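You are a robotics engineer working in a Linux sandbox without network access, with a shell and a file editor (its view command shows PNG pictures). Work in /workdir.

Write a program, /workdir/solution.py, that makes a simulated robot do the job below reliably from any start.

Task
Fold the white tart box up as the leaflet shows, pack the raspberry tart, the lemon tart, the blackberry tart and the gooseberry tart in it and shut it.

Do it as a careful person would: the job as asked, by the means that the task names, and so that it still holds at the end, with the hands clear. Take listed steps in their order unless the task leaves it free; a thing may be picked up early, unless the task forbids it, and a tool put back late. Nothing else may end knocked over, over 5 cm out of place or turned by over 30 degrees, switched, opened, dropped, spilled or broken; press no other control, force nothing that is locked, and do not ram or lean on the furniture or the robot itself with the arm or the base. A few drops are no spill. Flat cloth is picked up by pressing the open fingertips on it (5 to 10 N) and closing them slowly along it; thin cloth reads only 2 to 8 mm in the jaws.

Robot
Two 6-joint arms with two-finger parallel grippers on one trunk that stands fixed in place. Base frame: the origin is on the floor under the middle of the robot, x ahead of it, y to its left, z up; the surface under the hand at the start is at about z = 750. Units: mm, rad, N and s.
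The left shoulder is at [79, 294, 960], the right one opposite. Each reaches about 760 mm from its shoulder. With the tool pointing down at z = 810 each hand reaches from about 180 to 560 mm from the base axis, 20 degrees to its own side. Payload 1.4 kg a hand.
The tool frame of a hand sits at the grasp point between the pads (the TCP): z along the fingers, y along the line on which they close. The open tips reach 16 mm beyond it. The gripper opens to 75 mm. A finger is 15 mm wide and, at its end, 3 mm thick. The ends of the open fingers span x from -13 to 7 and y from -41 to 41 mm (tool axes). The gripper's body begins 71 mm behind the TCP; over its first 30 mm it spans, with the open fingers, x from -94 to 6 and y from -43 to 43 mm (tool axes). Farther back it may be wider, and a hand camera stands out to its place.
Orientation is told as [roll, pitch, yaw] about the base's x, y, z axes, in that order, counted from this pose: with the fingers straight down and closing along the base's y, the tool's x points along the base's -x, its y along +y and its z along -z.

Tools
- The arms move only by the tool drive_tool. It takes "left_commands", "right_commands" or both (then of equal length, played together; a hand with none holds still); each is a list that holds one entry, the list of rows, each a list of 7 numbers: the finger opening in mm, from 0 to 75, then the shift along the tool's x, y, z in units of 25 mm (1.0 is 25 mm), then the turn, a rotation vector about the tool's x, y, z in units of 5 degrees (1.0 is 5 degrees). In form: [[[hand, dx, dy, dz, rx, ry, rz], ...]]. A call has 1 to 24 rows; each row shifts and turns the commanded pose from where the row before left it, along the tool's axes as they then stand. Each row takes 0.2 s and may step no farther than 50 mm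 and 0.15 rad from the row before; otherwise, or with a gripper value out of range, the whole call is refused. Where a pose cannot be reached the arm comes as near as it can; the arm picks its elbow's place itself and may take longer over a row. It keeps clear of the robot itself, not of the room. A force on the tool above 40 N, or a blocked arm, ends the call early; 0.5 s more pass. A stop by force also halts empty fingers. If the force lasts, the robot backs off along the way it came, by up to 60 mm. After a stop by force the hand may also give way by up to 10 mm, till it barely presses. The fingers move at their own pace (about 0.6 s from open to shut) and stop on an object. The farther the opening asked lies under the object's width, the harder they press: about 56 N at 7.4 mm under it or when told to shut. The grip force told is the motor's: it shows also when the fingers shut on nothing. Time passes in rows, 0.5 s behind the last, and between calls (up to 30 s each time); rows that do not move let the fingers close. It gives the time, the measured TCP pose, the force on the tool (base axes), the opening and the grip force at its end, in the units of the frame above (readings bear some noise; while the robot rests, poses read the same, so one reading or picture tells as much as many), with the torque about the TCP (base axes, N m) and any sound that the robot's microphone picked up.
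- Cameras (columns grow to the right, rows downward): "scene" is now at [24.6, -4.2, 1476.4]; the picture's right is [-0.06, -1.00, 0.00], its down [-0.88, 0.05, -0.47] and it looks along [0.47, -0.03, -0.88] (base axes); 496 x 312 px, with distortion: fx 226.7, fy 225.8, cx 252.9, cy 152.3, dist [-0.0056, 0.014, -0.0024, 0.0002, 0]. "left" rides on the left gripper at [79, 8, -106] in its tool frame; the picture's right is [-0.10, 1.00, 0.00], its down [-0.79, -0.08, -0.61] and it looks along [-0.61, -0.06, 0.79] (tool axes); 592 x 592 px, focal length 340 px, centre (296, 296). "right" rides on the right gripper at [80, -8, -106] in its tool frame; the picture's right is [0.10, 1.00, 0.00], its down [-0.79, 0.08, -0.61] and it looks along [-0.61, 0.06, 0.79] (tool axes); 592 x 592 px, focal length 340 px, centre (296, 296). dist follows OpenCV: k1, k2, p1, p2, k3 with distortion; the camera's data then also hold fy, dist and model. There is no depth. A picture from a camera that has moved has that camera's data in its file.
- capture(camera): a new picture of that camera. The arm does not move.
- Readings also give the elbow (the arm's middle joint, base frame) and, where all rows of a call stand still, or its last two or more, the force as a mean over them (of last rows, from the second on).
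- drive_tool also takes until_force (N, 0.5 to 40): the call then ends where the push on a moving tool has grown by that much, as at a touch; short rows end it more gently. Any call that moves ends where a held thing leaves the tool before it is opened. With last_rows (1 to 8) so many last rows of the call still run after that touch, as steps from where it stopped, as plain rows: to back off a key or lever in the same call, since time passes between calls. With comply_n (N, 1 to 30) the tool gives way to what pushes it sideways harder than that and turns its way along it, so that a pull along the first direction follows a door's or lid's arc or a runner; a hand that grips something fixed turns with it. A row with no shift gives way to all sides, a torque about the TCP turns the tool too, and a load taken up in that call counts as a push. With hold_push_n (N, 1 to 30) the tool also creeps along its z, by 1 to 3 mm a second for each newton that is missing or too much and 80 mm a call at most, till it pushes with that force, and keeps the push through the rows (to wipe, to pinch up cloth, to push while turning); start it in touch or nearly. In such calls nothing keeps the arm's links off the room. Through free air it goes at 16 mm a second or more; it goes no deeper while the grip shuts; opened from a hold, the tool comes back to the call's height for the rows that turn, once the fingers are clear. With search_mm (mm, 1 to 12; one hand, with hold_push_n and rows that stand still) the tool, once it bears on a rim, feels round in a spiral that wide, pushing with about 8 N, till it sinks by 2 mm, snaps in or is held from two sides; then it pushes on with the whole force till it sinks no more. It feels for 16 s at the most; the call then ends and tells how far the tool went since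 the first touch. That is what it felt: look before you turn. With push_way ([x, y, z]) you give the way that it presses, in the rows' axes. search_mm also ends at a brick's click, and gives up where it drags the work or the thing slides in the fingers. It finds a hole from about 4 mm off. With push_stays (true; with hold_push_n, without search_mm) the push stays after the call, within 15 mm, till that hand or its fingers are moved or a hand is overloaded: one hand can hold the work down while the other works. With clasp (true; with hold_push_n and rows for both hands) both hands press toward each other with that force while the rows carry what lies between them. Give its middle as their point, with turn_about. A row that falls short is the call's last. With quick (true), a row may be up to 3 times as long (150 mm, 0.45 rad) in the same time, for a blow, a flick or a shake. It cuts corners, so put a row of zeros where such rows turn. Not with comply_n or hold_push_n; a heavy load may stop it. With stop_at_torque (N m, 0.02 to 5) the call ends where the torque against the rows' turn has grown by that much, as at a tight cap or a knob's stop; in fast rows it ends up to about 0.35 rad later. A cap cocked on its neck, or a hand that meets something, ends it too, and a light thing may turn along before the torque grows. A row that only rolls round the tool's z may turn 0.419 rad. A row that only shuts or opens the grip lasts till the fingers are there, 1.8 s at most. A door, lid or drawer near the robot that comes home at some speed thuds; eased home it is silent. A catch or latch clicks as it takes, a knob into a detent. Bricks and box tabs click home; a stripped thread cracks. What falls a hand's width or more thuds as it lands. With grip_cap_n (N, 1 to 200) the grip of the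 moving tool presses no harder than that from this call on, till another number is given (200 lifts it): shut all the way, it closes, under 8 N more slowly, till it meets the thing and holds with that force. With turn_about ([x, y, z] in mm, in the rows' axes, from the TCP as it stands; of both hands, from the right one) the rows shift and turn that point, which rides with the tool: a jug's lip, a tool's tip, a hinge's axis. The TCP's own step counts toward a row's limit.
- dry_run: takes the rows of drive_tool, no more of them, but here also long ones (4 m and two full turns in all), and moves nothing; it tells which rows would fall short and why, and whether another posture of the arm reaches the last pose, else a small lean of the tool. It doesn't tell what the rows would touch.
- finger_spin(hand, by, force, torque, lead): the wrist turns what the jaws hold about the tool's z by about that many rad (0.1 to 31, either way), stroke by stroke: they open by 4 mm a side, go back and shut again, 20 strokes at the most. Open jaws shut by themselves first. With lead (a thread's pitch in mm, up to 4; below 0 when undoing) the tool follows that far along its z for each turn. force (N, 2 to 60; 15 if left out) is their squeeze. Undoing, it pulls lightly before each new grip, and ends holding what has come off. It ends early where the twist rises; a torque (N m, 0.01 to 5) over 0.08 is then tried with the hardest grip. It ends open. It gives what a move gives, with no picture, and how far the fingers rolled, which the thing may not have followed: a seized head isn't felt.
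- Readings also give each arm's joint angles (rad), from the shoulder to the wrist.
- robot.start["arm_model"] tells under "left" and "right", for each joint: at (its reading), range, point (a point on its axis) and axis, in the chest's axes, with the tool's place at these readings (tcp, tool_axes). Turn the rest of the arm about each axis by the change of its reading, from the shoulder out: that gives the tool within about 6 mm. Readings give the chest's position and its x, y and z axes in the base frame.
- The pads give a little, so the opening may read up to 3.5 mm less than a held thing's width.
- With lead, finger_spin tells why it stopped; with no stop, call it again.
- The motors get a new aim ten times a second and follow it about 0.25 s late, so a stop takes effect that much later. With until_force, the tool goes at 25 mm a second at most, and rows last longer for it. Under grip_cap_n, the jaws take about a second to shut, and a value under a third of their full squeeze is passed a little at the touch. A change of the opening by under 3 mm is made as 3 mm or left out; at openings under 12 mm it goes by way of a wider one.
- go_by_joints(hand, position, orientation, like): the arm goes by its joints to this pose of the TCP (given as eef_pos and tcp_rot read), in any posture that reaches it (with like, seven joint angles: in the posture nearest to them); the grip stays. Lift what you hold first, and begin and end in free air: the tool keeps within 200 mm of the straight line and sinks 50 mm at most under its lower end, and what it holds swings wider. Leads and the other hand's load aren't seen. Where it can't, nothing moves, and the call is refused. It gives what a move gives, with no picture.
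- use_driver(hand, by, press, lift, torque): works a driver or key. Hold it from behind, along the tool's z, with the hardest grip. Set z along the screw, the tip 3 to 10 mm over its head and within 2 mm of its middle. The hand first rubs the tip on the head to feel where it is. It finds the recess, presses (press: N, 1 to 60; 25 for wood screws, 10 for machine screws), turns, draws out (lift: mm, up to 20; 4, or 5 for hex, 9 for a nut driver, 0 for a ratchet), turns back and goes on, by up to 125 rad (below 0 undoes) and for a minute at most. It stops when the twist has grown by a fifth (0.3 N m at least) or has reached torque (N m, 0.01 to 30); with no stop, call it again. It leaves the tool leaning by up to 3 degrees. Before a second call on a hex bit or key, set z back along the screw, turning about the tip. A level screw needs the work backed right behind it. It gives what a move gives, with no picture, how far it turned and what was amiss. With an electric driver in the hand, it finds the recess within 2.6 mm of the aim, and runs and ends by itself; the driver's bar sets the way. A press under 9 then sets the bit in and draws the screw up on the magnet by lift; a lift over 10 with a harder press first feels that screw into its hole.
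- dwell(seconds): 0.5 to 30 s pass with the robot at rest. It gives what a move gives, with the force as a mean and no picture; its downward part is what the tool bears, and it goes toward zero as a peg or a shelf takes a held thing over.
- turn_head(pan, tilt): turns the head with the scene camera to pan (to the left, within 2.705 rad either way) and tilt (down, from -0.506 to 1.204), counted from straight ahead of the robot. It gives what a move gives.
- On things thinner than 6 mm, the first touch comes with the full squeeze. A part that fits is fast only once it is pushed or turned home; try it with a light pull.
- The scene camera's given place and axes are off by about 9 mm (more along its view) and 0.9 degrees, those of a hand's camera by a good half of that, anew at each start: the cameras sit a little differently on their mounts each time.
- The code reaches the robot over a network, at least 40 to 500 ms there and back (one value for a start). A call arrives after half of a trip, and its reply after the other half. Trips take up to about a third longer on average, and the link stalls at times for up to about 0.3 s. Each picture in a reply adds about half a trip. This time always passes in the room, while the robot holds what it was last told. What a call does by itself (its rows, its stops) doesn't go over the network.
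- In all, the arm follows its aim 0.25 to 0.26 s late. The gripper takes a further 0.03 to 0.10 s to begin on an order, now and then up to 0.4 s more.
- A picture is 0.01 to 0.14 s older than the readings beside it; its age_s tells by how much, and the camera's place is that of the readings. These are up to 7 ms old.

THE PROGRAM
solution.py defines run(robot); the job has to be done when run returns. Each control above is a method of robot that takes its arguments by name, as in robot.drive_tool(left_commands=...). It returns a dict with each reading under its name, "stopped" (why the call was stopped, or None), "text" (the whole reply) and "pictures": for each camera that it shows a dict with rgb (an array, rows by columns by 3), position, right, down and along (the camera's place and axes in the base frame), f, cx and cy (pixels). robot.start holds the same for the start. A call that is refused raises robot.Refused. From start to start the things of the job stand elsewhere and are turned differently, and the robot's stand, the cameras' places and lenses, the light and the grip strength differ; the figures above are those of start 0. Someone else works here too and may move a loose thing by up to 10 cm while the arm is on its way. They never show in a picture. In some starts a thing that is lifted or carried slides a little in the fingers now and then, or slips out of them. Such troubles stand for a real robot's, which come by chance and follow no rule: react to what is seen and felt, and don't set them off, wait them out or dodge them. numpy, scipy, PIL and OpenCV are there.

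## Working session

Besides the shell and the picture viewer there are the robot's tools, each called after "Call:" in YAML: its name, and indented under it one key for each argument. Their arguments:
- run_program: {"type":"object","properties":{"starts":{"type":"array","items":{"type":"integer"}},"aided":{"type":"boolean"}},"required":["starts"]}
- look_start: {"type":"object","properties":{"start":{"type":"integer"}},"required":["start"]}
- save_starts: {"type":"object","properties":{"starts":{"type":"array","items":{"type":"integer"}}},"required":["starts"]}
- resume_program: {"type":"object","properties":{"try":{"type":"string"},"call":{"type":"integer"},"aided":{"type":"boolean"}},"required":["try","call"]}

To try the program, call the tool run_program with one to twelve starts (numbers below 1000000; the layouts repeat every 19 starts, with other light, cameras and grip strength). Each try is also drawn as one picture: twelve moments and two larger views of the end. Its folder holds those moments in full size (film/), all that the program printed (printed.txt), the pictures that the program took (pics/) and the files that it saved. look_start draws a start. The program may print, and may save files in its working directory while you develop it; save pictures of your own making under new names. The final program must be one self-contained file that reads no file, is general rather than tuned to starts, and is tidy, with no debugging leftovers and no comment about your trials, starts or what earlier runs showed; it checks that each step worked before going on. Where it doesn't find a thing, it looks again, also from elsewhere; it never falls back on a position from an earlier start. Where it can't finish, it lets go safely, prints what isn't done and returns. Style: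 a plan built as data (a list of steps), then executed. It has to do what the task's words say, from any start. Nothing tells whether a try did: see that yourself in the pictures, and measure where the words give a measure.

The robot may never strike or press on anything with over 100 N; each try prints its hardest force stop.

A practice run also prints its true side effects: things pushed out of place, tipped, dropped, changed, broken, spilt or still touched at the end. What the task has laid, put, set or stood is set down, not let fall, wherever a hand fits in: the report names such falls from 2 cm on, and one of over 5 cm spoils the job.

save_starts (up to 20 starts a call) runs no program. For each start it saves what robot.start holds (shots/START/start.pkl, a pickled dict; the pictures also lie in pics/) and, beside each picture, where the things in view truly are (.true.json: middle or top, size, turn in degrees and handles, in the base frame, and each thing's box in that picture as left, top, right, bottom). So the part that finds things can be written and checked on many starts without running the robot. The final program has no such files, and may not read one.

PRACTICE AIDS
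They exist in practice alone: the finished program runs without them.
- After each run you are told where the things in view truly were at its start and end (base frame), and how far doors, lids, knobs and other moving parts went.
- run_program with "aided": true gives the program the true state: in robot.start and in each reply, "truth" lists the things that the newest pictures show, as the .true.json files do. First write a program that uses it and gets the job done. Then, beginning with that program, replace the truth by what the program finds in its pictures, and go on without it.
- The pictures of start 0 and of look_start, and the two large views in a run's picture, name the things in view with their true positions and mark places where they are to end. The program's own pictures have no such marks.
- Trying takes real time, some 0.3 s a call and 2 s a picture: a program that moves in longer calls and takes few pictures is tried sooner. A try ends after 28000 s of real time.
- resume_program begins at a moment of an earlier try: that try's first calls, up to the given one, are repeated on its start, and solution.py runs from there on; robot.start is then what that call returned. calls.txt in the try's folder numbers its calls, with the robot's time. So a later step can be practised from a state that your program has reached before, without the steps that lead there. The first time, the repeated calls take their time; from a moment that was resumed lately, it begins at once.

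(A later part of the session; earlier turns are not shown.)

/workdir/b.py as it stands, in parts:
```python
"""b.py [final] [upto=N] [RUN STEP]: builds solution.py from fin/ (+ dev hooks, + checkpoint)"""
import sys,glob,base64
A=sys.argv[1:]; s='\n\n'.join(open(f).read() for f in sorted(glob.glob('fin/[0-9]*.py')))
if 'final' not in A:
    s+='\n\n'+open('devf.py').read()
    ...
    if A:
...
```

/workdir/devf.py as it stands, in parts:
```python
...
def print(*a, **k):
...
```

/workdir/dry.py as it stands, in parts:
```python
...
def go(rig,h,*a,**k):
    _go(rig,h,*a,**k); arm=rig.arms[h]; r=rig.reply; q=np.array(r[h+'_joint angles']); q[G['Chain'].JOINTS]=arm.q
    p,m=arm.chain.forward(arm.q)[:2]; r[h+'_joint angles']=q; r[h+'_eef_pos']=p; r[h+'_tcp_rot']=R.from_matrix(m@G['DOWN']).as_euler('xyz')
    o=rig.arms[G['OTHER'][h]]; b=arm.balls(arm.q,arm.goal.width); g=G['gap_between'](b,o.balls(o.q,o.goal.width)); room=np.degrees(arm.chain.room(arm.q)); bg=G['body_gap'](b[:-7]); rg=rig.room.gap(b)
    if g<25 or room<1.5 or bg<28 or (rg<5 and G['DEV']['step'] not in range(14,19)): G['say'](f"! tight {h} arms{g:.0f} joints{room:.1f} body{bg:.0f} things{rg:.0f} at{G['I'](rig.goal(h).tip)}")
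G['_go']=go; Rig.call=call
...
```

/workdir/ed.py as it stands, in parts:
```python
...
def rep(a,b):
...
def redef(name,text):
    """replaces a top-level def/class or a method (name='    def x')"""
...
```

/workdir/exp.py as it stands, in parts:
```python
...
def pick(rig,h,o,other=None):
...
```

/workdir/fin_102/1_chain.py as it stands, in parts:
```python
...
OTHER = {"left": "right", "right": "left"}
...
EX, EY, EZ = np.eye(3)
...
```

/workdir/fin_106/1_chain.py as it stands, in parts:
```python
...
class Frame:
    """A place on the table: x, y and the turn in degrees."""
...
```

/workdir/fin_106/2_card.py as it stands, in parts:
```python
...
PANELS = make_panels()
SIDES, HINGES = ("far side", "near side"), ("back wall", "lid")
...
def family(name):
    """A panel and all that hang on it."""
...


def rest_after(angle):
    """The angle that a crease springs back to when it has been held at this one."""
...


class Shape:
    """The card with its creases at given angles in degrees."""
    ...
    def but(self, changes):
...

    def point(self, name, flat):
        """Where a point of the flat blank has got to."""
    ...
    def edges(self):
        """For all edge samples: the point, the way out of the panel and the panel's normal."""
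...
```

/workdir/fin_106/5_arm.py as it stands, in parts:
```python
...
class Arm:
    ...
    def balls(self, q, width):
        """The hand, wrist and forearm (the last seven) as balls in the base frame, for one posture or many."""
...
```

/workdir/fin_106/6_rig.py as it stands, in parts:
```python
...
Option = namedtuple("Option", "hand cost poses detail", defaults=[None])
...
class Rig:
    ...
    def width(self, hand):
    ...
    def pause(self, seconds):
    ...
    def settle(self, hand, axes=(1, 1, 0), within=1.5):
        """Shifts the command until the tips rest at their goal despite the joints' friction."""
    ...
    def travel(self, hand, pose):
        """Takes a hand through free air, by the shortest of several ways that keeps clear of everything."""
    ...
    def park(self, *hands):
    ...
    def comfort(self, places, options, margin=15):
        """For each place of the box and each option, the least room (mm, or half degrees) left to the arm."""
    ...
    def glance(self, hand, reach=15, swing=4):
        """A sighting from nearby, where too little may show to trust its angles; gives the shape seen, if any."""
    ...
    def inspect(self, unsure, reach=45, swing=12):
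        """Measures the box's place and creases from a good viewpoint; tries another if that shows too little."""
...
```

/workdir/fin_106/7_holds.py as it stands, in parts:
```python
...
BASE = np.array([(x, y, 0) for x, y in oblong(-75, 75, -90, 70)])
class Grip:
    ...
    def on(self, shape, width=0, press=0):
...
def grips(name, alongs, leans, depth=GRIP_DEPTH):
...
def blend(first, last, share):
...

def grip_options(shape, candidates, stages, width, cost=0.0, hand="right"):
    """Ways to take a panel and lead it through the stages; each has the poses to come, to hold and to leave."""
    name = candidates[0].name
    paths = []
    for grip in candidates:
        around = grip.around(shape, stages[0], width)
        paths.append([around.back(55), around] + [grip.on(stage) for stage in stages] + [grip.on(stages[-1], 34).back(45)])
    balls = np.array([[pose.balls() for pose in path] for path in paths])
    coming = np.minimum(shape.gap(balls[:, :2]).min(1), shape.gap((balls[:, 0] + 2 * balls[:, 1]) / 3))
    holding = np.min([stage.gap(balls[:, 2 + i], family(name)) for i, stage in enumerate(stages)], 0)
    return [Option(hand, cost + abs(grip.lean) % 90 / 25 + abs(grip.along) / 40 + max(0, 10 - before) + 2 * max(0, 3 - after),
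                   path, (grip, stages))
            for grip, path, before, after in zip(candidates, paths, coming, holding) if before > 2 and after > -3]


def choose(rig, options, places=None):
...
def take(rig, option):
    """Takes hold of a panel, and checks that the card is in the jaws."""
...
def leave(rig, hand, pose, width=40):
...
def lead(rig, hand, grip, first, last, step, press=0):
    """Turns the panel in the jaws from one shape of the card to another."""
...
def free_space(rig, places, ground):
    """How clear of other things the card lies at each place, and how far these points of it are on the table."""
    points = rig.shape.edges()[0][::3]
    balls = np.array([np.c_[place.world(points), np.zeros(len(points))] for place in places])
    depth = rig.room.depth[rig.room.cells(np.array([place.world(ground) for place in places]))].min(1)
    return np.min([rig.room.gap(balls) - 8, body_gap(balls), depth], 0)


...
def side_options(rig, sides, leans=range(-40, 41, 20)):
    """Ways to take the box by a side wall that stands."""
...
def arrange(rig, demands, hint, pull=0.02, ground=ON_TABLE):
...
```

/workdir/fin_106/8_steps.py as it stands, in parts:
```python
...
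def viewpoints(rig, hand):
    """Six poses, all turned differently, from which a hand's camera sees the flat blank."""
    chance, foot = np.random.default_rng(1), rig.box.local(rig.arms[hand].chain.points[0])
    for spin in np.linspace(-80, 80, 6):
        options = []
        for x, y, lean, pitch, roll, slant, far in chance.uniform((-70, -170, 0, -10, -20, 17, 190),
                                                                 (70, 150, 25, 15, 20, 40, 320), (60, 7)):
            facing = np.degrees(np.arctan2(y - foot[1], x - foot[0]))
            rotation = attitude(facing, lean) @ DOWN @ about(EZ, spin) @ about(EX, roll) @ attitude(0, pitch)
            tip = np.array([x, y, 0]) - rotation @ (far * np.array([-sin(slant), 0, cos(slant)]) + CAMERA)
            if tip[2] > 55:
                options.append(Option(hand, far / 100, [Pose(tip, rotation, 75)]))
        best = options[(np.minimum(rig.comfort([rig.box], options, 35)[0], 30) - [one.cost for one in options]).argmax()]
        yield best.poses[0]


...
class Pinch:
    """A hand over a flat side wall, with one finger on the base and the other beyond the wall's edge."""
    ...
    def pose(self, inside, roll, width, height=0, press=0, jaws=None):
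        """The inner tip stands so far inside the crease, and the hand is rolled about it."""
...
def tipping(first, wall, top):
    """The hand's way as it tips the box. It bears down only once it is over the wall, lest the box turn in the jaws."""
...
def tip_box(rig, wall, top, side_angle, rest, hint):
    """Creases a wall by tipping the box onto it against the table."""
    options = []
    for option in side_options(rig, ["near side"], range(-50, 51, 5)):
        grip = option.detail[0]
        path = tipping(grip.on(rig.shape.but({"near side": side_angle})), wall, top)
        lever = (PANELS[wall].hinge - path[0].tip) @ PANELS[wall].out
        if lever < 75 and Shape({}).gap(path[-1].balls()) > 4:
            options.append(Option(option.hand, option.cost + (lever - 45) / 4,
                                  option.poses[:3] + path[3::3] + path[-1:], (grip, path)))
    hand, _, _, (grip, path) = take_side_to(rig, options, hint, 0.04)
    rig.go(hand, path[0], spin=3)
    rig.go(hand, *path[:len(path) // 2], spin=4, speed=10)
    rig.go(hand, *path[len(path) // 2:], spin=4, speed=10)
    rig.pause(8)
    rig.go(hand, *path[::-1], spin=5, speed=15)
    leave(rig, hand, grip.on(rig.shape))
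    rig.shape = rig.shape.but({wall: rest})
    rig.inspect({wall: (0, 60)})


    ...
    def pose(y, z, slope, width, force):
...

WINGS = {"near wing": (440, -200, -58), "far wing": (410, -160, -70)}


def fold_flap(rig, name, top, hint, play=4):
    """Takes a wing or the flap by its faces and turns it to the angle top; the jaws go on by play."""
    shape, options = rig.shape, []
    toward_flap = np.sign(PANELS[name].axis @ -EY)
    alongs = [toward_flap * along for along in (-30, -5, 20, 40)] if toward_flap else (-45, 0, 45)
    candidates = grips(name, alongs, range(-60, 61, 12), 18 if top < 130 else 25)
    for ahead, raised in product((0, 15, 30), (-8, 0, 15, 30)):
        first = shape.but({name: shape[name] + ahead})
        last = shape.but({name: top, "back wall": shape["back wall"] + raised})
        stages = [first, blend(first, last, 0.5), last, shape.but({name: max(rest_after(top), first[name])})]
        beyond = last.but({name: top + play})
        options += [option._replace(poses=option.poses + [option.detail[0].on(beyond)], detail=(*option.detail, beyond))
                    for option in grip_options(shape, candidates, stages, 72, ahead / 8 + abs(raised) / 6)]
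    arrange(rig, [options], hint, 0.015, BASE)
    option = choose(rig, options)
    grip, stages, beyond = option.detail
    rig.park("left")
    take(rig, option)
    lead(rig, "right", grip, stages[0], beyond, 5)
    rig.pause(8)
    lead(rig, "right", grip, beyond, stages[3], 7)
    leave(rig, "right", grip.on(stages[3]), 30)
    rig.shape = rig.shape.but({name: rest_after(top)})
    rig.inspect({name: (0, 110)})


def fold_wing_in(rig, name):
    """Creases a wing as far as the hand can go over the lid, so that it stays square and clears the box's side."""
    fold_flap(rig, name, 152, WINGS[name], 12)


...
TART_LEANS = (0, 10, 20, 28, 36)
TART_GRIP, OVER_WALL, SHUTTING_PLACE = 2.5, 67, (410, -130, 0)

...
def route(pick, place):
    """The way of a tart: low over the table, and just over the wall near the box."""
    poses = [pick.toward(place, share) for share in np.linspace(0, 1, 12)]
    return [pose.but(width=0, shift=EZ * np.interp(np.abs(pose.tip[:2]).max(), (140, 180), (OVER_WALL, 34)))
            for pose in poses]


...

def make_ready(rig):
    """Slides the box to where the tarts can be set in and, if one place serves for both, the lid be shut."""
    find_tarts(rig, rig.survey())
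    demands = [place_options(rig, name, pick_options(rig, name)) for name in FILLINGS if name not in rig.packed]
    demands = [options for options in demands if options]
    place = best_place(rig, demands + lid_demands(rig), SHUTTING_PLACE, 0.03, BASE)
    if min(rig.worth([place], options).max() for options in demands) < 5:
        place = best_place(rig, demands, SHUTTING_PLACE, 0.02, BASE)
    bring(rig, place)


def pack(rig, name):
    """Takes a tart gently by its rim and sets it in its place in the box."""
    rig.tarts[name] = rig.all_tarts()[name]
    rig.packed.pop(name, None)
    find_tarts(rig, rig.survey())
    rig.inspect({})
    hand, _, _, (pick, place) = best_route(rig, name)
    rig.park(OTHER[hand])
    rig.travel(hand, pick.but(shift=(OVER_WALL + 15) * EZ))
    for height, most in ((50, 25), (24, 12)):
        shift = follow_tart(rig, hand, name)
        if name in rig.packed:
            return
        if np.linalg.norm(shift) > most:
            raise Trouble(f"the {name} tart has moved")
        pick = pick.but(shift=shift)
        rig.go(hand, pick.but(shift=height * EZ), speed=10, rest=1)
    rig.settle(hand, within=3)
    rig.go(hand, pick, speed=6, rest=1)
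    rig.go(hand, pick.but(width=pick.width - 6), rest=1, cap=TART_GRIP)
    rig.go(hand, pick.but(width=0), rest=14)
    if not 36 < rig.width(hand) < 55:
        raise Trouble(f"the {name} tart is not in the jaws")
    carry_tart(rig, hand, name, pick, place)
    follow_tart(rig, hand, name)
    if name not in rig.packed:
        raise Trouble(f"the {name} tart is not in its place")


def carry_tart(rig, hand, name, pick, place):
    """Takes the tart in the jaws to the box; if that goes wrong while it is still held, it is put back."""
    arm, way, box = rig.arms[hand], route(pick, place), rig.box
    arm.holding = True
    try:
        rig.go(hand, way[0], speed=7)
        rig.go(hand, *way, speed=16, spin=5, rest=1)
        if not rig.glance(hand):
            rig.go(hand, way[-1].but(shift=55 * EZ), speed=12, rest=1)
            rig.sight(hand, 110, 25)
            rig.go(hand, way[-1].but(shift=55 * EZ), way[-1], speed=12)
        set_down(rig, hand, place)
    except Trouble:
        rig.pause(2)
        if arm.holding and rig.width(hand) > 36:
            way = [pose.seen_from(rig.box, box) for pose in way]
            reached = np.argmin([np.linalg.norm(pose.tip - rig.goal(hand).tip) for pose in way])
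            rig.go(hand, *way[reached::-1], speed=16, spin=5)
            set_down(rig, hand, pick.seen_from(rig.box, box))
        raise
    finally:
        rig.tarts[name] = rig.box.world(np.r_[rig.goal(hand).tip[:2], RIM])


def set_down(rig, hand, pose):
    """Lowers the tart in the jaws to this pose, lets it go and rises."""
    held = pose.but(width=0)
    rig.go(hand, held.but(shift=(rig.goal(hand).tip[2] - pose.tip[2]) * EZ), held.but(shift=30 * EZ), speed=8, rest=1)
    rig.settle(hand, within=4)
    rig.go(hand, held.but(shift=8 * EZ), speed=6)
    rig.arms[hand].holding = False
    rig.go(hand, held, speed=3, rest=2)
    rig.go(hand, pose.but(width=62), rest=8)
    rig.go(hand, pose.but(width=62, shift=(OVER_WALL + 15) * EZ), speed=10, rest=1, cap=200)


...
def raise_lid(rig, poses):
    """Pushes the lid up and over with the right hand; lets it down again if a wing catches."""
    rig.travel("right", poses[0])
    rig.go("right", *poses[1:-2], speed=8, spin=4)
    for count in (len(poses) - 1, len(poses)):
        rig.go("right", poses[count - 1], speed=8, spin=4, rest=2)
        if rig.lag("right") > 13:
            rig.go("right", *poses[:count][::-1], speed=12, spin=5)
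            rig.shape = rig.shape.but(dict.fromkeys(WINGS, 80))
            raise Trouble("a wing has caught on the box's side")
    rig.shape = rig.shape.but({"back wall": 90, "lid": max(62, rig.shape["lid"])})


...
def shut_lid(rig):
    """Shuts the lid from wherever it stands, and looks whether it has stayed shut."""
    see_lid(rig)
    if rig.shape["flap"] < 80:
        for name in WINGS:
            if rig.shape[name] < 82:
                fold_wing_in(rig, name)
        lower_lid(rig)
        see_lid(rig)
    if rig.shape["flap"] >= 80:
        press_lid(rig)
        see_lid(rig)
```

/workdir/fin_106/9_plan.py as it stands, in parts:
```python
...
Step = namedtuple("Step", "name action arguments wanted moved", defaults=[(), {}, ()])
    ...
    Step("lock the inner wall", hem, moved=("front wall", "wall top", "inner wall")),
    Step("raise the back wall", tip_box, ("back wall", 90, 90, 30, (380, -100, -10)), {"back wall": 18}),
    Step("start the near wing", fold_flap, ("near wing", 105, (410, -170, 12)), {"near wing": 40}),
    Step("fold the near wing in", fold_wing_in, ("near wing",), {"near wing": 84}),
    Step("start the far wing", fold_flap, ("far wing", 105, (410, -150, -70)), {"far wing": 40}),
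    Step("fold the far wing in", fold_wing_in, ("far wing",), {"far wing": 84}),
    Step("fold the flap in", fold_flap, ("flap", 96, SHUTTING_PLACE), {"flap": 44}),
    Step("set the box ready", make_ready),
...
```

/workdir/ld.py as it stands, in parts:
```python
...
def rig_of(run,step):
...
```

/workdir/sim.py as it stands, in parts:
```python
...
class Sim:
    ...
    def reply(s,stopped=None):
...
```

```bash
cd /workdir; cat > e1.py <<'E'
from ed import *
# tarts: bounded opening
rep('TART_GRIP, OVER_WALL, SHUTTING_PLACE = 2.5, 67, (410, -130, 0)','''TART_GRIP, TART_JAWS = 2.5, 43  # The jaws stop at this force, and in any case at this opening.
OVER_WALL, SHUTTING_PLACE = 67, (410, -130, 0)''')
rep('return [pose.but(width=0, shift=EZ * np.interp(','return [pose.but(width=TART_JAWS, shift=EZ * np.interp(')
rep('''    rig.go(hand, pick.but(width=0), rest=14)
    if not 36 < rig.width(hand) < 55:''','''    rig.go(hand, pick.but(width=TART_JAWS), rest=14)
    if not holds_tart(rig, hand):''')
rep('if arm.holding and rig.width(hand) > 36:','if arm.holding and holds_tart(rig, hand):')
rep('    held = pose.but(width=0)\n    rig.go(hand, held.but(shift=(rig.goal','    held = pose.but(width=TART_JAWS)\n    rig.go(hand, held.but(shift=(rig.goal')
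rep('def make_ready(rig):','''def holds_tart(rig, hand):
    return rig.width(hand) < 55 and (rig.width(hand) > TART_JAWS + 1.5 or rig.reply[hand + "_gripper_force"] > 1)


def make_ready(rig):''')
# wings
rep('''WINGS = {"near wing": (440, -200, -58), "far wing": (410, -160, -70)}
''','''WINGS = {"near wing": (410, -170, 12), "far wing": (410, -150, -70)}
WING_PIN = 45
''')
redef('def fold_flap','''
def raise_back_wall(rig):
    tip_box(rig, "back wall", 90, 90, 30, (380, -100, -10))


def fold_flap(rig, name, top, hint):
    """Takes a wing or the flap by its faces, in the air, and turns it to the angle top."""
    if rig.shape["back wall"] < 15:
        raise_back_wall(rig)
    shape, options = rig.shape, []
    toward_flap = np.sign(PANELS[name].axis @ -EY)
    alongs = [toward_flap * along for along in (-30, -5, 20, 40)] if toward_flap else (-45, 0, 45)
    candidates = grips(name, alongs, range(-60, 61, 12), 18)
    for ahead, raised in product((0, 15, 30), (-8, 0, 15, 30)):
        first = shape.but({name: shape[name] + ahead})
        last = shape.but({name: top + 4, "back wall": shape["back wall"] + raised})
        stages = [first, blend(first, last, 0.5), last, shape.but({name: max(rest_after(top), first[name])})]
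        options += grip_options(shape, candidates, stages, 72, ahead / 8 + abs(raised) / 6)
    arrange(rig, [options], hint, 0.015, BASE)
    option = choose(rig, options)
    grip, stages = option.detail
    rig.park("left")
    take(rig, option)
    lead(rig, "right", grip, stages[0], stages[2], 5)
    rig.pause(8)
    lead(rig, "right", grip, stages[2], stages[3], 7)
    leave(rig, "right", grip.on(stages[3]), 30)
    rig.shape = rig.shape.but({name: rest_after(top)})
    rig.inspect({name: (0, 110)})
''')
redef('def fold_wing_in','''
def start_wing(rig, name):
    fold_flap(rig, name, 116, WINGS[name])


def laying_flat(shape, pinch):
    """The way of open jaws that come down astride a wing and lay the lid on the table."""
    low, inner_tip, flat = pinch.pose(WING_PIN, 0, 75), pinch.pose(WING_PIN, 0, 0).tip, lid_laid_flat(shape)
    poses = [low.but(shift=blend(shape, flat, share).point("lid", inner_tip) - inner_tip) for share in (0, 0.4, 0.7, 1)]
    return [poses[0].but(shift=62 * EZ), poses[0].but(shift=12 * EZ)] + poses


def press_wing(rig, name):
    """One finger pins the lid to the table; the other leads the wing nearly flat onto it, so that it stays in."""
    if rig.shape[name] < 48:
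        start_wing(rig, name)
    options, flat = [], lid_laid_flat(rig.shape)
    for grip in grips(name, (-25, 0, 25), (-24, -12, 0, 12)) + grips(name, (-25, 0, 25), (24,)):
        pinch = Pinch(grip)
        poses = laying_flat(rig.shape, pinch)[:3]
        poses += [pinch.pose(WING_PIN, roll, width, press=11) for roll, width in
                  ((0, 75), (12, 75), (20, 70), (26, 54), (30, 42), (30, 33), (21, 25.5), (4, 22))]
        gap = min(shape.gap(np.array([pose.balls()[12:] for pose in part]), [name]).min()
                  for shape, part in ((rig.shape, poses[:3]), (flat, poses[3:])))
        if gap > 3:
            options.append(Option("right", abs(grip.along) / 12 + abs(grip.lean) / 6 + max(0, 12 - gap) / 2, poses, pinch))
    arrange(rig, [options], (400, -110, -10), 0.01, np.r_[BASE, [PANELS[name].hinge * [0.8, 1.1, 0]]])
    hand, _, poses, pinch = choose(rig, options)
    rig.park(OTHER[hand])
    rig.travel(hand, poses[0])
    glimpse = rig.glance(hand, 25, 6) or rig.shape
    down = laying_flat(rig.shape.but({hinge: glimpse[hinge] for hinge in HINGES}), pinch)
    rig.go(hand, *down[:2], speed=10, rest=1, cap=200)
    rig.settle(hand)
    rig.go(hand, *down[2:], speed=8)
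    rig.go(hand, poses[3], speed=3, rest=1)
    rig.go(hand, *poses[4:], speed=2.5, spin=3)
    rig.pause(7)
    rig.go(hand, *poses[:4:-1], speed=4, spin=5)
    rig.go(hand, down[-1], down[0], speed=10)
    rig.shape = rig.shape.but({name: 100} | {hinge: 0.4 * rig.shape[hinge] for hinge in HINGES})
    rig.inspect({name: (0, 116), "back wall": (0, 30)})
''')
rep('(-24, -12, 0, 12)) + grips(name, (-25, 0, 25), (24,)):','range(-24, 25, 12)):')
rep('def grip_options(','''def lid_laid_flat(shape):
    return shape.but(dict.fromkeys(HINGES, 0))


def grip_options(''')
rep('points = rig.shape.edges()[0][::3]','points = np.r_[rig.shape.edges()[0][::4], lid_laid_flat(rig.shape).edges()[0][2::4]]')
rep('''    options = []
    for option in side_options(rig, ["near side"], range(-50, 51, 5)):''','''    options, lying = [], Shape({name: rig.shape[name] for name in family("lid")[1:]})
    for option in side_options(rig, ["near side"], range(-50, 51, 5)):''')
rep('Shape({}).gap(path[-1].balls()) > 4','lying.gap(path[-1].balls()) > 4')
rep('''    Step("raise the back wall", tip_box, ("back wall", 90, 90, 30, (380, -100, -10)), {"back wall": 18}),
    Step("start the near wing", fold_flap, ("near wing", 105, (410, -170, 12)), {"near wing": 40}),
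    Step("fold the near wing in", fold_wing_in, ("near wing",), {"near wing": 84}),
    Step("start the far wing", fold_flap, ("far wing", 105, (410, -150, -70)), {"far wing": 40}),
    Step("fold the far wing in", fold_wing_in, ("far wing",), {"far wing": 84}),
''','''    Step("raise the back wall", raise_back_wall, (), {"back wall": 18}),
    *(Step(f"start the {name}", start_wing, (name,), {name: 48}) for name in WINGS),
    *(Step(f"press the {name} in", press_wing, (name,), {name: 92}, HINGES) for name in WINGS),
    Step("raise the back wall again", raise_back_wall, (), {"back wall": 18}),
''')
rep('''        for name in WINGS:
            if rig.shape[name] < 82:
                fold_wing_in(rig, name)
''','')
rep('''            rig.shape = rig.shape.but(dict.fromkeys(WINGS, 80))
''','''            rig.shape = rig.shape.but({"back wall": 43, "lid": 17})
''')
E
python3 e1.py && sed -i 's/range(14,19)/range(15,20)/' dry.py && F=8 W=150 python3 dry.py 095/9 8 14
```

```text
== 8 start the near wing #265 t684
* best_place [384,-100,-9]->[395,-170,36] hint(410, -170, 12) worth[18] space-5 10s
* choose right comfort67 cost0 near side al0 lean0 f-1
* choose right comfort23 cost2 near wing al5 lean0 f1
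== 9 start the far wing #281 t739
* best_place [395,-170,36]->[515,-75,-70] hint(410, -150, -70) worth[18] space14 6s
* choose right comfort20 cost1 far side al-20 lean20 f1
* choose right comfort23 cost2 far wing al-5 lean36 f1
== 10 press the near wing in #299 t798
* best_place [515,-75,-70]->[430,-110,-10] hint(400, -110, -10) worth[20] space70
* choose right comfort75 cost1 near side al0 lean-20 f-1
* choose right comfort32 cost0 near wing al0 lean0 f-1
== 11 press the far wing in #315 t850
* best_place [430,-110,-10]->[430,-110,-10] hint(400, -110, -10) worth[20] space70
* choose right comfort48 cost0 far wing al0 lean0 f1
== 12 raise the back wall again #325 t884
* best_place [430,-110,-10]->[410,-100,30] hint(380, -100, -10) worth[-4] space20
* choose right comfort61 cost0 near side al0 lean0 f-1
* take_side_to right comfort5 cost9 near side al-20 lean45 f1
== 13 fold the flap in #344 t944
* best_place [410,-100,30]->[410,-130,-8] hint(410, -130, 0) worth[19] space55 7s
* choose right comfort65 cost0 near side al0 lean0 f-1
* choose right comfort32 cost1 flap al0 lean36 f1
!! The box is folded, packed and shut.
== end #361 t997
 cpu 32
```

```bash
cd /workdir; cat ld.py | head -40; cat > w1.py <<'E'
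from ld import *
rig=rig_of('095/9',8)
rig.shape=rig.shape.but({'near wing':102,'far wing':102,'back wall':8})
lying=Shape({n:rig.shape[n] for n in family('lid')[1:]})
places=[Frame(x,y,t) for x in (360,400,440) for y in (-160,-100,-40) for t in (-30,-10,10,30)]
for top in (70,80,90):
    rows=[]
    for o in side_options(rig,['near side'],range(-50,51,5)):
        g=o.detail[0]; path=tipping(g.on(rig.shape.but({'near side':90})),'back wall',top)
        gap=lying.gap(path[-1].balls())
        if gap>2:
            op=Option('right',o.cost,o.poses[:3]+path[3::3]+path[-1:]); c=rig.comfort(places,[op])[:,0]
            rows.append((c.max(),g.along,g.lean,g.flip,gap,o.cost,places[c.argmax()].values,(c>8).sum()))
    print(top)
    for r in sorted(rows,key=lambda r:-r[0])[:8]: print('  comfort %.0f al %d lean %d f %d gap %.0f cost %.0f'%r[:6],r[6],r[7])
E
python3 w1.py
```

```text
import glob,pickle,json,time,sys
for f in sorted(glob.glob('/workdir/fin/[0-9]*.py')): exec(compile(open(f).read(),f,'exec'))
np.set_printoptions(linewidth=200,suppress=True,precision=1)
def start_of(s): return pickle.load(open(f'/workdir/shots/{s}/start.pkl','rb'))
def truth_of(s): return {t['name']:t for cam in ('right','left','scene') for t in json.load(open(f'/workdir/shots/{s}/pics/000_{cam}.true.json'))['things']}
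def mont(t,n,f='/workdir/v/a.png'):
    t=t+[t[0]*0]*(-len(t)%n); cv2.imwrite(f,np.vstack([np.hstack(t[i:i+n]) for i in range(0,len(t),n)]))
def rig_of(run,step):
    import zlib,io,builtins
    g=globals(); g['_CLS']={k:v for k,v in g.items() if isinstance(v,type)}; builtins.DEVG=g
    class U(pickle.Unpickler):
        def persistent_load(s,pid): return None
    return U(io.BytesIO(zlib.decompress(open(sorted(glob.glob('/workdir/runs/'+run.replace('/','_start')+('' if '/' in run else '*')+f'/ck_{step:02d}_*.pkl'))[-1],'rb').read()))).load()[0]
def recs(run):
    f=open(sorted(glob.glob('/workdir/runs/'+run.replace('/','_start')+('' if '/' in run else '*')+'/rec.pkl'))[-1],'rb')
    while True:
        try: yield pickle.load(f)
        except EOFError: break
def view_of(o):
    rgb=cv2.imdecode(o['png'],1); e,a=o['pose']
    v=View(dict(f=o['focal'],cx=o['centre'][0],cy=o['centre'][1],rgb=rgb,position=e,right=a[:,0],down=a[:,1],along=a[:,2]))
    un=lambda b:np.unpackbits(b)[:rgb.shape[0]*rgb.shape[1]].reshape(rgb.shape[:2])>0
    v.hidden=un(o['hidden']); v.backed=un(o['backed']); v.back=lambda f:None; v.grade(None,o['usual']); del v.back
    return v
70
  comfort 50 al 0 lean 5 f -1 gap 19 cost 0 [ 400. -100.  -10.] 16
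  comfort 49 al 20 lean 5 f -1 gap 37 cost 1 [ 400. -100.  -10.] 15
  comfort 47 al 45 lean -5 f -1 gap 35 cost 1 [440. -40. -10.] 9
  comfort 46 al -20 lean 10 f -1 gap 13 cost 1 [ 400. -100.  -10.] 13
  comfort 46 al 0 lean 0 f -1 gap 7 cost 0 [440. -40. -10.] 9
  comfort 45 al 20 lean -5 f -1 gap 12 cost 1 [440. -40. -10.] 9
  comfort 42 al 45 lean 5 f -1 gap 60 cost 1 [ 400. -100.  -10.] 16
  comfort 41 al 0 lean 10 f -1 gap 31 cost 0 [ 400. -100.  -10.] 16
80
  comfort 38 al 0 lean 10 f -1 gap 6 cost 0 [ 400. -100.  -10.] 7
  comfort 36 al 20 lean 10 f -1 gap 25 cost 1 [ 400. -100.  -10.] 6
  comfort 36 al 45 lean 10 f -1 gap 49 cost 2 [ 360. -100.  -10.] 6
  comfort 34 al 0 lean 15 f -1 gap 18 cost 1 [ 360. -100.  -10.] 6
  comfort 30 al 45 lean 0 f -1 gap 24 cost 1 [440. -40. -10.] 6
  comfort 30 al 20 lean 5 f -1 gap 13 cost 1 [400. -40. -10.] 7
  comfort 30 al 20 lean 15 f -1 gap 37 cost 1 [ 360. -100.  -10.] 6
  comfort 29 al -20 lean 20 f -1 gap 12 cost 4 [ 360. -100.  -10.] 8
90
  comfort 16 al 0 lean 20 f -1 gap 4 cost 1 [ 400. -100.  -10.] 1
  comfort 15 al 45 lean 10 f -1 gap 22 cost 2 [360. -40. -10.] 2
  comfort 13 al 45 lean 5 f -1 gap 11 cost 1 [400. -40. -10.] 4
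  comfort 12 al 20 lean 15 f -1 gap 10 cost 1 [ 440. -100.  -10.] 2
  comfort 11 al 0 lean 25 f -1 gap 15 cost 7 [ 360. -100.  -10.] 1
  comfort 8 al 20 lean 20 f -1 gap 22 cost 5 [ 400. -100.  -10.] 1
  comfort 7 al -20 lean 45 f 1 gap 13 cost 2 [ 360. -160.   30.] 0
  comfort 4 al -20 lean 50 f 1 gap 23 cost 3 [ 400. -160.   30.] 0
```

```bash
cd /workdir; cat > e1.py <<'E'
from ed import *
rep('''    tip_box(rig, "back wall", 90, 90, 30, (380, -100, -10))''','''    """With a wing standing in the hand's way, the box cannot be tipped quite as far."""
    top = 80 if any(rig.shape[name] > 20 for name in WINGS) else 90
    tip_box(rig, "back wall", top, 90, 30, (380, -100, -10))''')
E
python3 e1.py; F=8 W=150 python3 dry.py 095/9 8 14 | tail -12; python3 b.py first=8 tries=2 095/9 8
```

```text
== 11 press the far wing in #315 t850
* best_place [430,-110,-10]->[430,-110,-10] hint(400, -110, -10) worth[20] space70
* choose right comfort48 cost0 far wing al0 lean0 f1
== 12 raise the back wall again #325 t884
* best_place [430,-110,-10]->[430,-110,-10] hint(380, -100, -10) worth[9] space70
* take_side_to right comfort20 cost11 near side al-20 lean20 f-1
== 13 fold the flap in #336 t921
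* best_place [430,-110,-10]->[430,-110,-10] hint(410, -130, 0) worth[19] space70
* choose right comfort46 cost1 flap al0 lean36 f1
!! The box is folded, packed and shut.
== end #347 t958
 cpu 28
runs/095_start9/ck_08_265.pkl
```

Call:
resume_program:
  try: "095_start9"
  call: 265
  aided: true

```text
start 9: the program ran to its end; ended at 1715 s after 379 calls; force stops 0; side effects: tart sheet was pushed out of place; tart box flap is still touched; picture: runs/107_start9/film.png
truly, at the start (base frame, mm): white tart box middle [456.0, -169.0, 751.0], turned -167.0 degrees; raspberry tart middle [505.0, 133.0, 763.0], turned 88.0 degrees; lemon tart middle [508.0, 219.0, 763.0], turned 88.0 degrees; blackberry tart middle [419.0, 136.0, 763.0], turned 88.0 degrees; gooseberry tart middle [422.0, 222.0, 763.0], turned 88.0 degrees; white tart box right front ear middle [321.0, -80.0, 751.0], turned to -0.0 degrees (shut 90.0, open 0.0); white tart box right side middle [348.0, -195.0, 751.0], turned to 0.0 degrees (shut 90.0, open 0.0); white tart box front wall middle [429.0, -56.0, 751.0], turned to -0.0 degrees (shut 90.0, open 0.0); white tart box wall top middle [423.0, -29.0, 751.0], turned to -0.0 degrees (shut 90.0, open 0.0); white tart box inner wall middle [417.0, -2.0, 751.0], turned to 0.0 degrees (shut 90.0, open 0.0); white tart box left front ear middle [537.0, -29.0, 751.0], turned to -0.0 degrees (shut 90.0, open 0.0); white tart box right back ear middle [374.0, -307.0, 751.0], turned to 0.0 degrees (shut 90.0, open 0.0); white tart box left side middle [564.0, -144.0, 751.0], turned to 0.0 degrees (shut 90.0, open 0.0); white tart box back wall middle [482.0, -282.0, 751.0], turned to -0.0 degrees (shut 90.0, open 0.0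); small baking sheet middle [463.0, 177.0, 755.0], turned 88.0 degrees; white tart box left back ear middle [590.0, -257.0, 751.0], turned to 0.0 degrees (shut 90.0, open 0.0)
truly, at the end (base frame, mm): white tart box middle [402.0, -386.0, 751.0], turned 168.0 degrees; raspberry tart middle [426.0, -413.0, 762.0], turned -11.0 degrees; white tart box inside top [402.0, -388.0, 753.0], turned 168.0 degrees; lemon tart middle [364.0, -392.0, 762.0], turned 40.0 degrees; blackberry tart middle [433.0, -358.0, 762.0], turned -2.0 degrees; gooseberry tart middle [373.0, -337.0, 762.0], turned 61.0 degrees; white tart box lid flap middle [389.0, -448.0, 934.0], turned to 70.9 degrees (shut 90.0, open 0.0); white tart box lid middle [379.0, -494.0, 852.0], turned to 86.6 degrees (shut 90.0, open 0.0); white tart box wall top middle [421.0, -299.0, 801.0], turned to 89.4 degrees (shut 90.0, open 0.0); white tart box right lid wing middle [306.0, -458.0, 849.0], turned to 98.1 degrees (shut 90.0, open 0.0); white tart box inner wall middle [420.0, -303.0, 776.0], turned to 89.8 degrees (shut 90.0, open 0.0); white tart box right side middle [318.0, -367.0, 776.0], turned to 89.1 degrees (shut 90.0, open 0.0); white tart box front wall middle [422.0, -296.0, 776.0], turned to 89.4 degrees (shut 90.0, open 0.0); white tart box left side middle [487.0, -404.0, 776.0], turned to 89.1 degrees (shut 90.0, open 0.0); white tart box right back ear middle [326.0, -453.0, 776.0], turned to 103.6 degrees (shut 90.0, open 0.0); white tart box left back ear middle [444.0, -479.0, 776.0], turned to 103.3 degrees (shut 90.0, open 0.0)
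truly, parts that move: white tart box right front ear turns from 90 (shut) to 0 (open) degrees: -0 at the start, -0 to 90.1 on the way, 89.6 at the end; white tart box right side turns from 90 (shut) to 0 (open) degrees: 0 at the start, 0 to 91.6 on the way, 89.1 at the end; white tart box front wall turns from 90 (shut) to 0 (open) degrees: -0 at the start, -0 to 90.6 on the way, 89.4 at the end; white tart box wall top turns from 90 (shut) to 0 (open) degrees: -0 at the start, -0 to 89.4 on the way, 89.4 at the end; white tart box inner wall turns from 90 (shut) to 0 (open) degrees: 0 at the start, 0 to 98.4 on the way, 89.8 at the end; white tart box left front ear turns from 90 (shut) to 0 (open) degrees: -0 at the start, -0 to 89.6 on the way, 89.6 at the end; white tart box right back ear turns from 90 (shut) to 0 (open) degrees: 0 at the start, 0 to 172 on the way, 103.6 at the end; white tart box left side turns from 90 (shut) to 0 (open) degrees: 0 at the start, 0 to 91.6 on the way, 89.1 at the end
shut the lid: the left hand cannot reach far enough
shut the lid: the left hand cannot reach far enough
```

```bash
cd /workdir; ./L 107 '^ #' 200 | cut -c1-190 | sed -E 's/ (FBe|FFe|NBe|NFe|IW|WT|FW)[0-9]+//g'
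```

```text
--- 107_start9
== 8 start the near wing #265 t684 B[372,-111,-12] BW34 FS91 NS91
* best_place [384,-100,-9]->[395,-170,36] hint(410, -170, 12) worth[18] space-5 11s
* choose right comfort67 cost0 near side al0 lean0 f-1 
= #267 hand r25 share0.79 len336 moved[0,12,-2] err[11,23,0] cam[0,0,4]
= #273 hand r40 share0.96 len304 moved[1,0,1] err[9,23,3] cam[0,0,3]
* choose right comfort24 cost2 near wing al5 lean0 f1 
= #276 hand r25 share0.97 len276 moved[13,-2,-2] err[22,21,1] cam[-1,0,0]
= #285 hand r45 share0.98 len1232 moved[-5,1,1] err[9,17,2] cam[0,0,3] NW=68/65
== 9 start the far wing #285 t754 B[395,-188,33] BW34 FS91 NS90 NW65
* best_place [404,-171,35]->[515,-75,-70] hint(410, -150, -70) worth[18] space14 6s
* choose right comfort20 cost2 far side al-20 lean20 f1 
= #288 hand r25 share1.00 len392 moved[-2,2,0] err[8,20,3] cam[0,0,1]
= #295 hand r40 share0.99 len544 moved[-6,0,1] err[13,20,2] cam[0,0,2]
* choose right comfort46 cost2 far wing al-5 lean48 f1 
= #297 hand r25 share0.96 len1200 moved[-1,2,-1] err[12,22,1] cam[0,0,2]
= #307 hand r45 share0.96 len1384 moved[-2,-3,0] err[8,21,1] cam[0,0,1] FWg=67/67
== 10 press the near wing in #307 t821 B[498,-98,-71] BW34 FS92 FWg67 NS90 NW65
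* best_place [506,-77,-70]->[415,-110,-2] hint(400, -110, -10) worth[20] space70 
* choose right comfort80 cost1 near side al0 lean-20 f-1 
= #309 hand r25 share1.00 len508 moved[3,-4,1] err[11,17,2] cam[0,0,-1]
= #316 hand r40 share0.88 len540 moved[6,0,0] err[10,14,1] cam[0,0,0]
* choose right comfort25 cost0 near wing al0 lean0 f-1 
= #318 hand r25 share0.95 len828 moved[-2,3,0] err[7,18,1] cam[0,0,0]
= #328 hand r45 share0.96 len808 moved[3,-1,1] err[7,16,1] cam[0,0,1] BW=29/30 NW=74/69
* best_place [421,-108,-1]->[421,-108,-1] hint(400, -110, -10) worth[20] space80 
* choose right comfort20 cost0 near wing al0 lean0 f1 
= #331 hand r25 share1.00 len344 moved[-4,0,1] err[3,16,2] cam[0,0,3]
= #342 hand r45 share0.92 len764 moved[5,2,0] err[7,18,2] cam[0,0,1] BW=29/30 NW=78/72
* best_place [422,-106,0]->[422,-106,0] hint(400, -110, -10) worth[19] space80 
* choose right comfort19 cost0 near wing al0 lean0 f1 
= #345 hand r25 share0.98 len328 moved[-6,-1,1] err[1,16,3] cam[0,0,3]
= #357 hand r45 share0.96 len776 moved[6,0,2] err[7,17,1] cam[0,0,0] BW=29/30 NW=102/98
== 11 press the far wing in #357 t962 B[415,-125,1] BW30 FS92 FWg67 LID-2 NS91 NW98
* best_place [422,-108,2]->[422,-108,2] hint(400, -110, -10) worth[20] space75 
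* choose right comfort24 cost0 far wing al0 lean0 f1 
= #359 hand r25 share0.95 len752 moved[0,-2,3] err[7,15,2] cam[0,0,-1]
= #369 hand r45 share0.90 len852 moved[-8,1,-3] err[8,14,2] cam[0,0,-3] BW=26/30 FWg=74/70
* best_place [414,-109,3]->[414,-109,3] hint(400, -110, -10) worth[20] space70 
* choose right comfort23 cost0 far wing al0 lean0 f-1 
= #372 hand r25 share1.00 len340 moved[3,0,0] err[10,14,2] cam[0,0,1]
= #383 hand r45 share0.89 len864 moved[-8,1,-2] err[7,14,2] cam[0,0,-1] FW=83/90 BW=28/30 FWg=85/75
* best_place [409,-109,2]->[409,-109,2] hint(400, -110, -10) worth[20] space65 
* choose right comfort26 cost0 far wing al0 lean0 f-1 
= #386 hand r25 share1.00 len348 moved[4,-2,0] err[11,13,2] cam[0,0,2] FW=83/90
= #398 hand r45 share0.96 len876 moved[-4,4,0] err[7,17,2] cam[0,0,1] FW=82/90 BW=28/30 FWg=105/101
== 12 raise the back wall again #398 t1087 B[402,-123,0] BW30 FS92 FWg101 LID-2 NS91 NW98
* best_place [409,-106,2]->[409,-106,2] hint(380, -100, -10) worth[11] space65 
= #400 hand r25 share0.91 len256 moved[4,-5,-1] err[11,12,0] cam[0,0,0] FW=82/90
* take_side_to right comfort24 cost9 near side al-45 lean30 f-1 
= #412 hand r45 share0.99 len1296 moved[-11,3,2] err[9,14,1] cam[0,0,6] FW=83/90 BW=33/33
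== 13 fold the flap in #412 t1128 B[389,-117,2] BW33 FS92 FWg101 NS90 NW98
* best_place [398,-103,3]->[398,-103,3] hint(410, -130, 0) worth[19] space50 
* choose right comfort22 cost1 flap al0 lean36 f1 
= #414 hand r25 share0.97 len332 moved[4,5,-1] err[12,19,0] cam[0,0,2] FW=83/90
= #423 hand r45 share0.97 len1876 moved[7,-3,0] err[9,19,2] cam[0,0,5] FL=56/52
== 14 set the box ready #423 t1164 B[400,-119,0] BW34 FL52 FS92 FWg101 NS90 NW98
= #425 scene r140 share0.96 len2192 moved[14,-12,0] err[23,7,2] cam[0,0,2]
* find_tarts r[-1,17] l[-7,15] b[-2,14] g[-5,12] sheet[478,204] 
* best_place [423,-112,2]->[365,-55,8] hint(410, -130, 0) worth[18,19,19,20,20,20,17,20] space10 10s
* choose right comfort67 cost0 near side al0 lean0 f-1 
= #427 hand r25 share0.95 len580 moved[-12,4,0] err[11,11,2] cam[0,0,4]
= #433 hand r40 share0.92 len364 moved[4,8,0] err[10,16,3] cam[0,0,0]
== 15 pack the raspberry tart #433 t1193 B[359,-63,5] BW34 FL52 FS92 FWg101 NS90 NW98
= #435 scene r140 share0.96 len2092 moved[12,-11,0] err[22,4,2] cam[0,0,3]
* find_tarts r[-1,17] l[-7,15] b[-2,14] g[-5,12] sheet[478,204] 
= #437 hand r45 share0.96 len920 moved[-15,8,0] err[6,12,2] cam[0,0,2]
* best_route left comfort4 cost3 z[0,0,-100] x[97,26,0] at[37,-35,12] 
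* spot_tarts r[161,187]/[163,183,13] l[172,271]/[173,268,13] b[78,197]/[77,193,13] 
* spot_tarts r[162,187]/[163,183,13] l[173,271]/[173,268,13] b[79,197]/[77,193,13] 
= #449 hand r15 share1.00 len876 moved[-1,-2,0] err[6,10,2] cam[0,0,3]
* spot_tarts r[33,-38]/[32,-39,12] 
== 16 pack the lemon tart #455 t1244 B[359,-63,5] BW34 FL52 FS92 FWg101 NS90 NW98
= #457 scene r140 share0.97 len2032 moved[16,-7,0] err[22,3,2] cam[0,0,3]
* find_tarts r[8,13] l[-7,15] b[-2,14] g[-5,12] sheet[482,198] 
= #459 hand r45 share1.00 len1612 moved[-17,11,0] err[5,15,2] cam[0,0,2] FW=83/90
* best_route left comfort4 cost1 z[0,0,-100] x[-71,-71,0] at[-36,-38,12] 
* spot_tarts l[171,266]/[173,268,13] g[88,278]/[88,278,13] 
* spot_tarts l[171,267]/[173,268,13] g[88,277]/[88,278,13] 
= #472 hand r15 share0.98 len732 moved[0,-1,0] err[5,14,2] cam[0,0,2]
* spot_tarts r[33,-41]/[32,-39,12] l[-33,-36]/[-33,-35,12] 
== 17 pack the blackberry tart #478 t1292 B[359,-63,5] BW34 FL52 FS92 FWg101 NS90 NW98
= #480 scene r140 share0.97 len2008 moved[19,-11,0] err[24,3,2] cam[0,0,4]
* find_tarts r[8,13] l[7,13] b[-2,14] g[-5,12] sheet[490,207] 
= #482 hand r45 share1.00 len1572 moved[-18,13,0] err[5,16,2] cam[0,0,1] FW=82/90
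* best_route left comfort4 cost1 z[0,0,-100] x[71,71,0] at[36,34,12] 
* spot_tarts b[77,194]/[77,193,13] g[87,277]/[88,278,13] 
* spot_tarts b[77,194]/[77,193,13] g[86,277]/[88,278,13] 
= #494 hand r15 share0.94 len796 moved[3,-9,0] err[8,6,2] cam[0,1,6] FW=81/90
* spot_tarts r[31,-34]/[32,-39,12] l[-36,-31]/[-33,-35,12] b[32,31]/[31,23,12] 
== 18 pack the gooseberry tart #500 t1338 B[359,-63,5] BW34 FL52 FS92 FWg101 NS90 NW98
= #502 scene r140 share0.96 len2000 moved[16,-4,0] err[25,2,2] cam[0,0,4] FW=83/90
* find_tarts r[8,13] l[7,13] b[7,15] g[-5,12] sheet[482,204] 
= #504 hand r45 share0.99 len1344 moved[-18,13,0] err[6,15,2] cam[0,0,1]
* best_route left comfort4 cost0 z[0,0,-100] x[-71,71,0] at[-36,34,12] 
* spot_tarts g[85,279]/[88,278,13] 
* spot_tarts g[85,279]/[88,278,13] 
= #516 hand r15 share0.93 len572 moved[0,-8,0] err[6,8,2] cam[0,1,0] FW=83/90
* spot_tarts r[32,-34]/[32,-39,12] l[-33,-29]/[-33,-35,12] b[31,29]/[31,23,12] g[-34,29]/[-34,22,12] 
== 19 see that all four are in #522 t1386 B[359,-63,5] BW34 FL52 FS92 FWg101 NS90 NW98
= #524 hand r45 share1.00 len900 moved[1,4,-1] err[7,11,2] cam[0,0,2]
* choose left comfort23 cost0 z[0,0,-100] x[87,50,0] at[3,2,142] 
* spot_tarts r[30,-37]/[32,-39,12] l[-35,-33]/[-33,-35,12] b[29,25]/[31,23,12] g[-36,24]/[-34,22,12] 
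== 20 shut the lid #526 t1395 B[359,-63,5] BW34 FL52 FS92 FWg101 NS90 NW98
= #530 hand r45 share0.94 len1288 moved[-4,67,-2] err[4,14,1] cam[0,-1,3] WT=74/81 BW=33/32 LID=-2/-1
* see_lid [33,-2,57] B[376,-6,4] BW32 FL52 FS92 FWg101 NS90 NW99
* best_place [380,8,5]->[410,-155,-16] hint(410, -130, 0) worth[19,17,20,20] space17 
* choose right comfort51 cost0 near side al0 lean0 f-1 
= #532 hand r25 share0.97 len244 moved[30,-2,-5] err[-4,-44,4] cam[-1,0,0] WT=74/81
= #538 hand r40 share0.75 len348 moved[3,-1,1] err[-7,-46,2] cam[0,0,-1] WT=74/81
* choose left comfort67 cost3 z[26,-41,-88] x[-97,-11,-23] at[0,60,115] 
* beside right comfort9 cost0 z[42,53,-73] x[-64,75,17] at[0,16,109] gap34 
* beside left comfort18 cost0 z[0,-62,-79] x[0,-79,62] at[0,96,34] gap96 
* beside right comfort67 cost0 z[0,42,-91] x[0,-91,-42] at[0,-97,38] gap82 
= #541 hand r15 share0.93 len168 moved[0,2,-1] err[-7,-44,2] cam[0,0,1] WT=74/81
! travel gap right -3
= #565 hand r45 share0.88 len492 moved[-32,6,-5] err[-10,2,1] cam[0,0,-3] FW=83/89 WT=74/89 IW=101/90 BW=46/0 LID=24/90
* see_lid [46,24,58] B[437,-54,-14] FL59 FS92 FWg101 LID90 NS89 NW98
= #569 hand r45 share0.92 len1104 moved[5,6,4] err[5,6,2] cam[0,0,-3] WT=75/89 IW=101/90 BW=26/17 LID=32/40
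* see_lid [26,32,58] B[437,-54,-14] BW17 FL57 FS92 FWg101 LID40 NS89 NW98
* best_place [442,-48,-12]->[410,-130,-24] hint(410, -130, 0) worth[18,16,20,20] space30 
* choose right comfort43 cost0 near side al0 lean0 f-1 
= #571 hand r25 share0.96 len680 moved[4,4,-1] err[9,11,1] cam[0,0,4] WT=75/89 IW=101/90 BW=26/17 LID=32/40
= #577 hand r40 share0.86 len472 moved[4,4,1] err[11,11,3] cam[0,0,-2] WT=75/89 IW=101/90 BW=31/17 LID=32/40
* choose left comfort54 cost3 z[26,-41,-88] x[-97,-11,-23] at[0,60,115] 
* beside right comfort22 cost0 z[42,53,-73] x[-64,75,17] at[0,16,109] gap34 
* beside left comfort18 cost0 z[0,-62,-79] x[0,-79,62] at[0,96,34] gap96 
* beside right comfort89 cost0 z[0,42,-91] x[0,-91,-42] at[0,-97,38] gap82 
= #580 hand r15 share0.99 len408 moved[-3,-1,0] err[8,10,2] cam[0,0,2] FW=82/89 WT=75/89 IW=101/90 BW=26/17 LID=32/40
= #603 hand r45 share0.99 len568 moved[5,0,1] err[13,11,3] cam[0,0,2] NBe=85/103 FBe=88/103 WT=75/89 IW=101/90 BW=64/24 LID=55/68 FL=58/67
* see_lid [64,55,58] B[405,-149,-26] BW24 FL67 FS92 FWg101 LID68 NS91 NW98
= #607 hand r45 share0.92 len1112 moved[-10,4,1] err[13,11,2] cam[0,0,4] NBe=86/103 FBe=88/103 WT=75/89 IW=101/90 BW=19/15 LID=49/54 FL=58/67
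* see_lid [19,49,58] B[413,-158,-20] BW15 FL67 FS92 FWg101 LID54 NS91 NW98
* choose left comfort47 cost3 z[26,-41,-88] x[-97,-11,-23] at[0,60,115] 
* beside right comfort34 cost0 z[42,53,-73] x[-64,75,17] at[0,16,109] gap34 
* beside left comfort30 cost0 z[0,-62,-79] x[0,-79,62] at[0,96,34] gap73 
* beside right comfort81 cost0 z[0,42,-91] x[0,-91,-42] at[0,-97,38] gap82 
= #610 hand r15 share0.98 len404 moved[-3,-2,0] err[10,9,2] cam[0,0,3] NBe=86/103 FBe=88/103 FW=81/89 WT=75/89 IW=101/90 FL=58/67
? #633 locate failed r45 B[366,-378,-21] BW17 FL63 FS89 FWg101 LID68 NS89 NW98
? #635 locate failed r45 B[366,-378,-21] BW17 FL63 FS89 FWg101 LID68 NS89 NW98
= #637 scene r140 share0.86 len1472 moved[-23,-173,-16] err[30,5,1] cam[0,0,1] FS=97/89 NBe=86/104 FBe=88/103 FW=83/89 WT=75/89 IW=101/90 BW=89/17 LID=93/68 FL=92/63
* see_lid [89,93,92] B[366,-378,-21] BW17 FL63 FS89 FWg101 LID68 NS89 NW98
* choose left comfort-18 cost0 z[0,-42,-91] x[-100,0,0] at[0,60,115] 
!! shut the lid: the left hand cannot reach far enough
= #638 scene r140 share0.98 len1412 moved[-2,-2,0] err[28,3,1] cam[0,0,1] FS=98/89 NBe=86/104 FBe=88/103 FW=82/89 WT=75/89 IW=101/90 BW=-3/17 LID=90/68 FL=92/63
= #640 hand r20 share1.00 len904 moved[-8,15,1] err[20,17,2] cam[1,-1,2] FS=96/89 NBe=86/104 FBe=88/103 WT=74/89 IW=101/90 BW=18/17 LID=90/68 FL=92/63
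= #644 hand r45 share0.98 len764 moved[22,7,9] err[17,13,3] cam[0,0,2] FS=96/89 NBe=86/104 FBe=88/103 WT=74/89 IW=101/90 BW=87/21 LID=92/87 FL=92/71
* see_lid [87,92,92] B[402,-386,-12] BW21 FL71 FS89 FWg101 LID87 NS89 NW98
* choose left comfort-18 cost0 z[0,-42,-91] x[-100,0,0] at[0,60,115] 
!! shut the lid: the left hand cannot reach far enough
!! CRASH 
== end #644 t1715 B[402,-386,-12] BW21 FL71 FS89 FWg101 LID87 NS89 NW98
```

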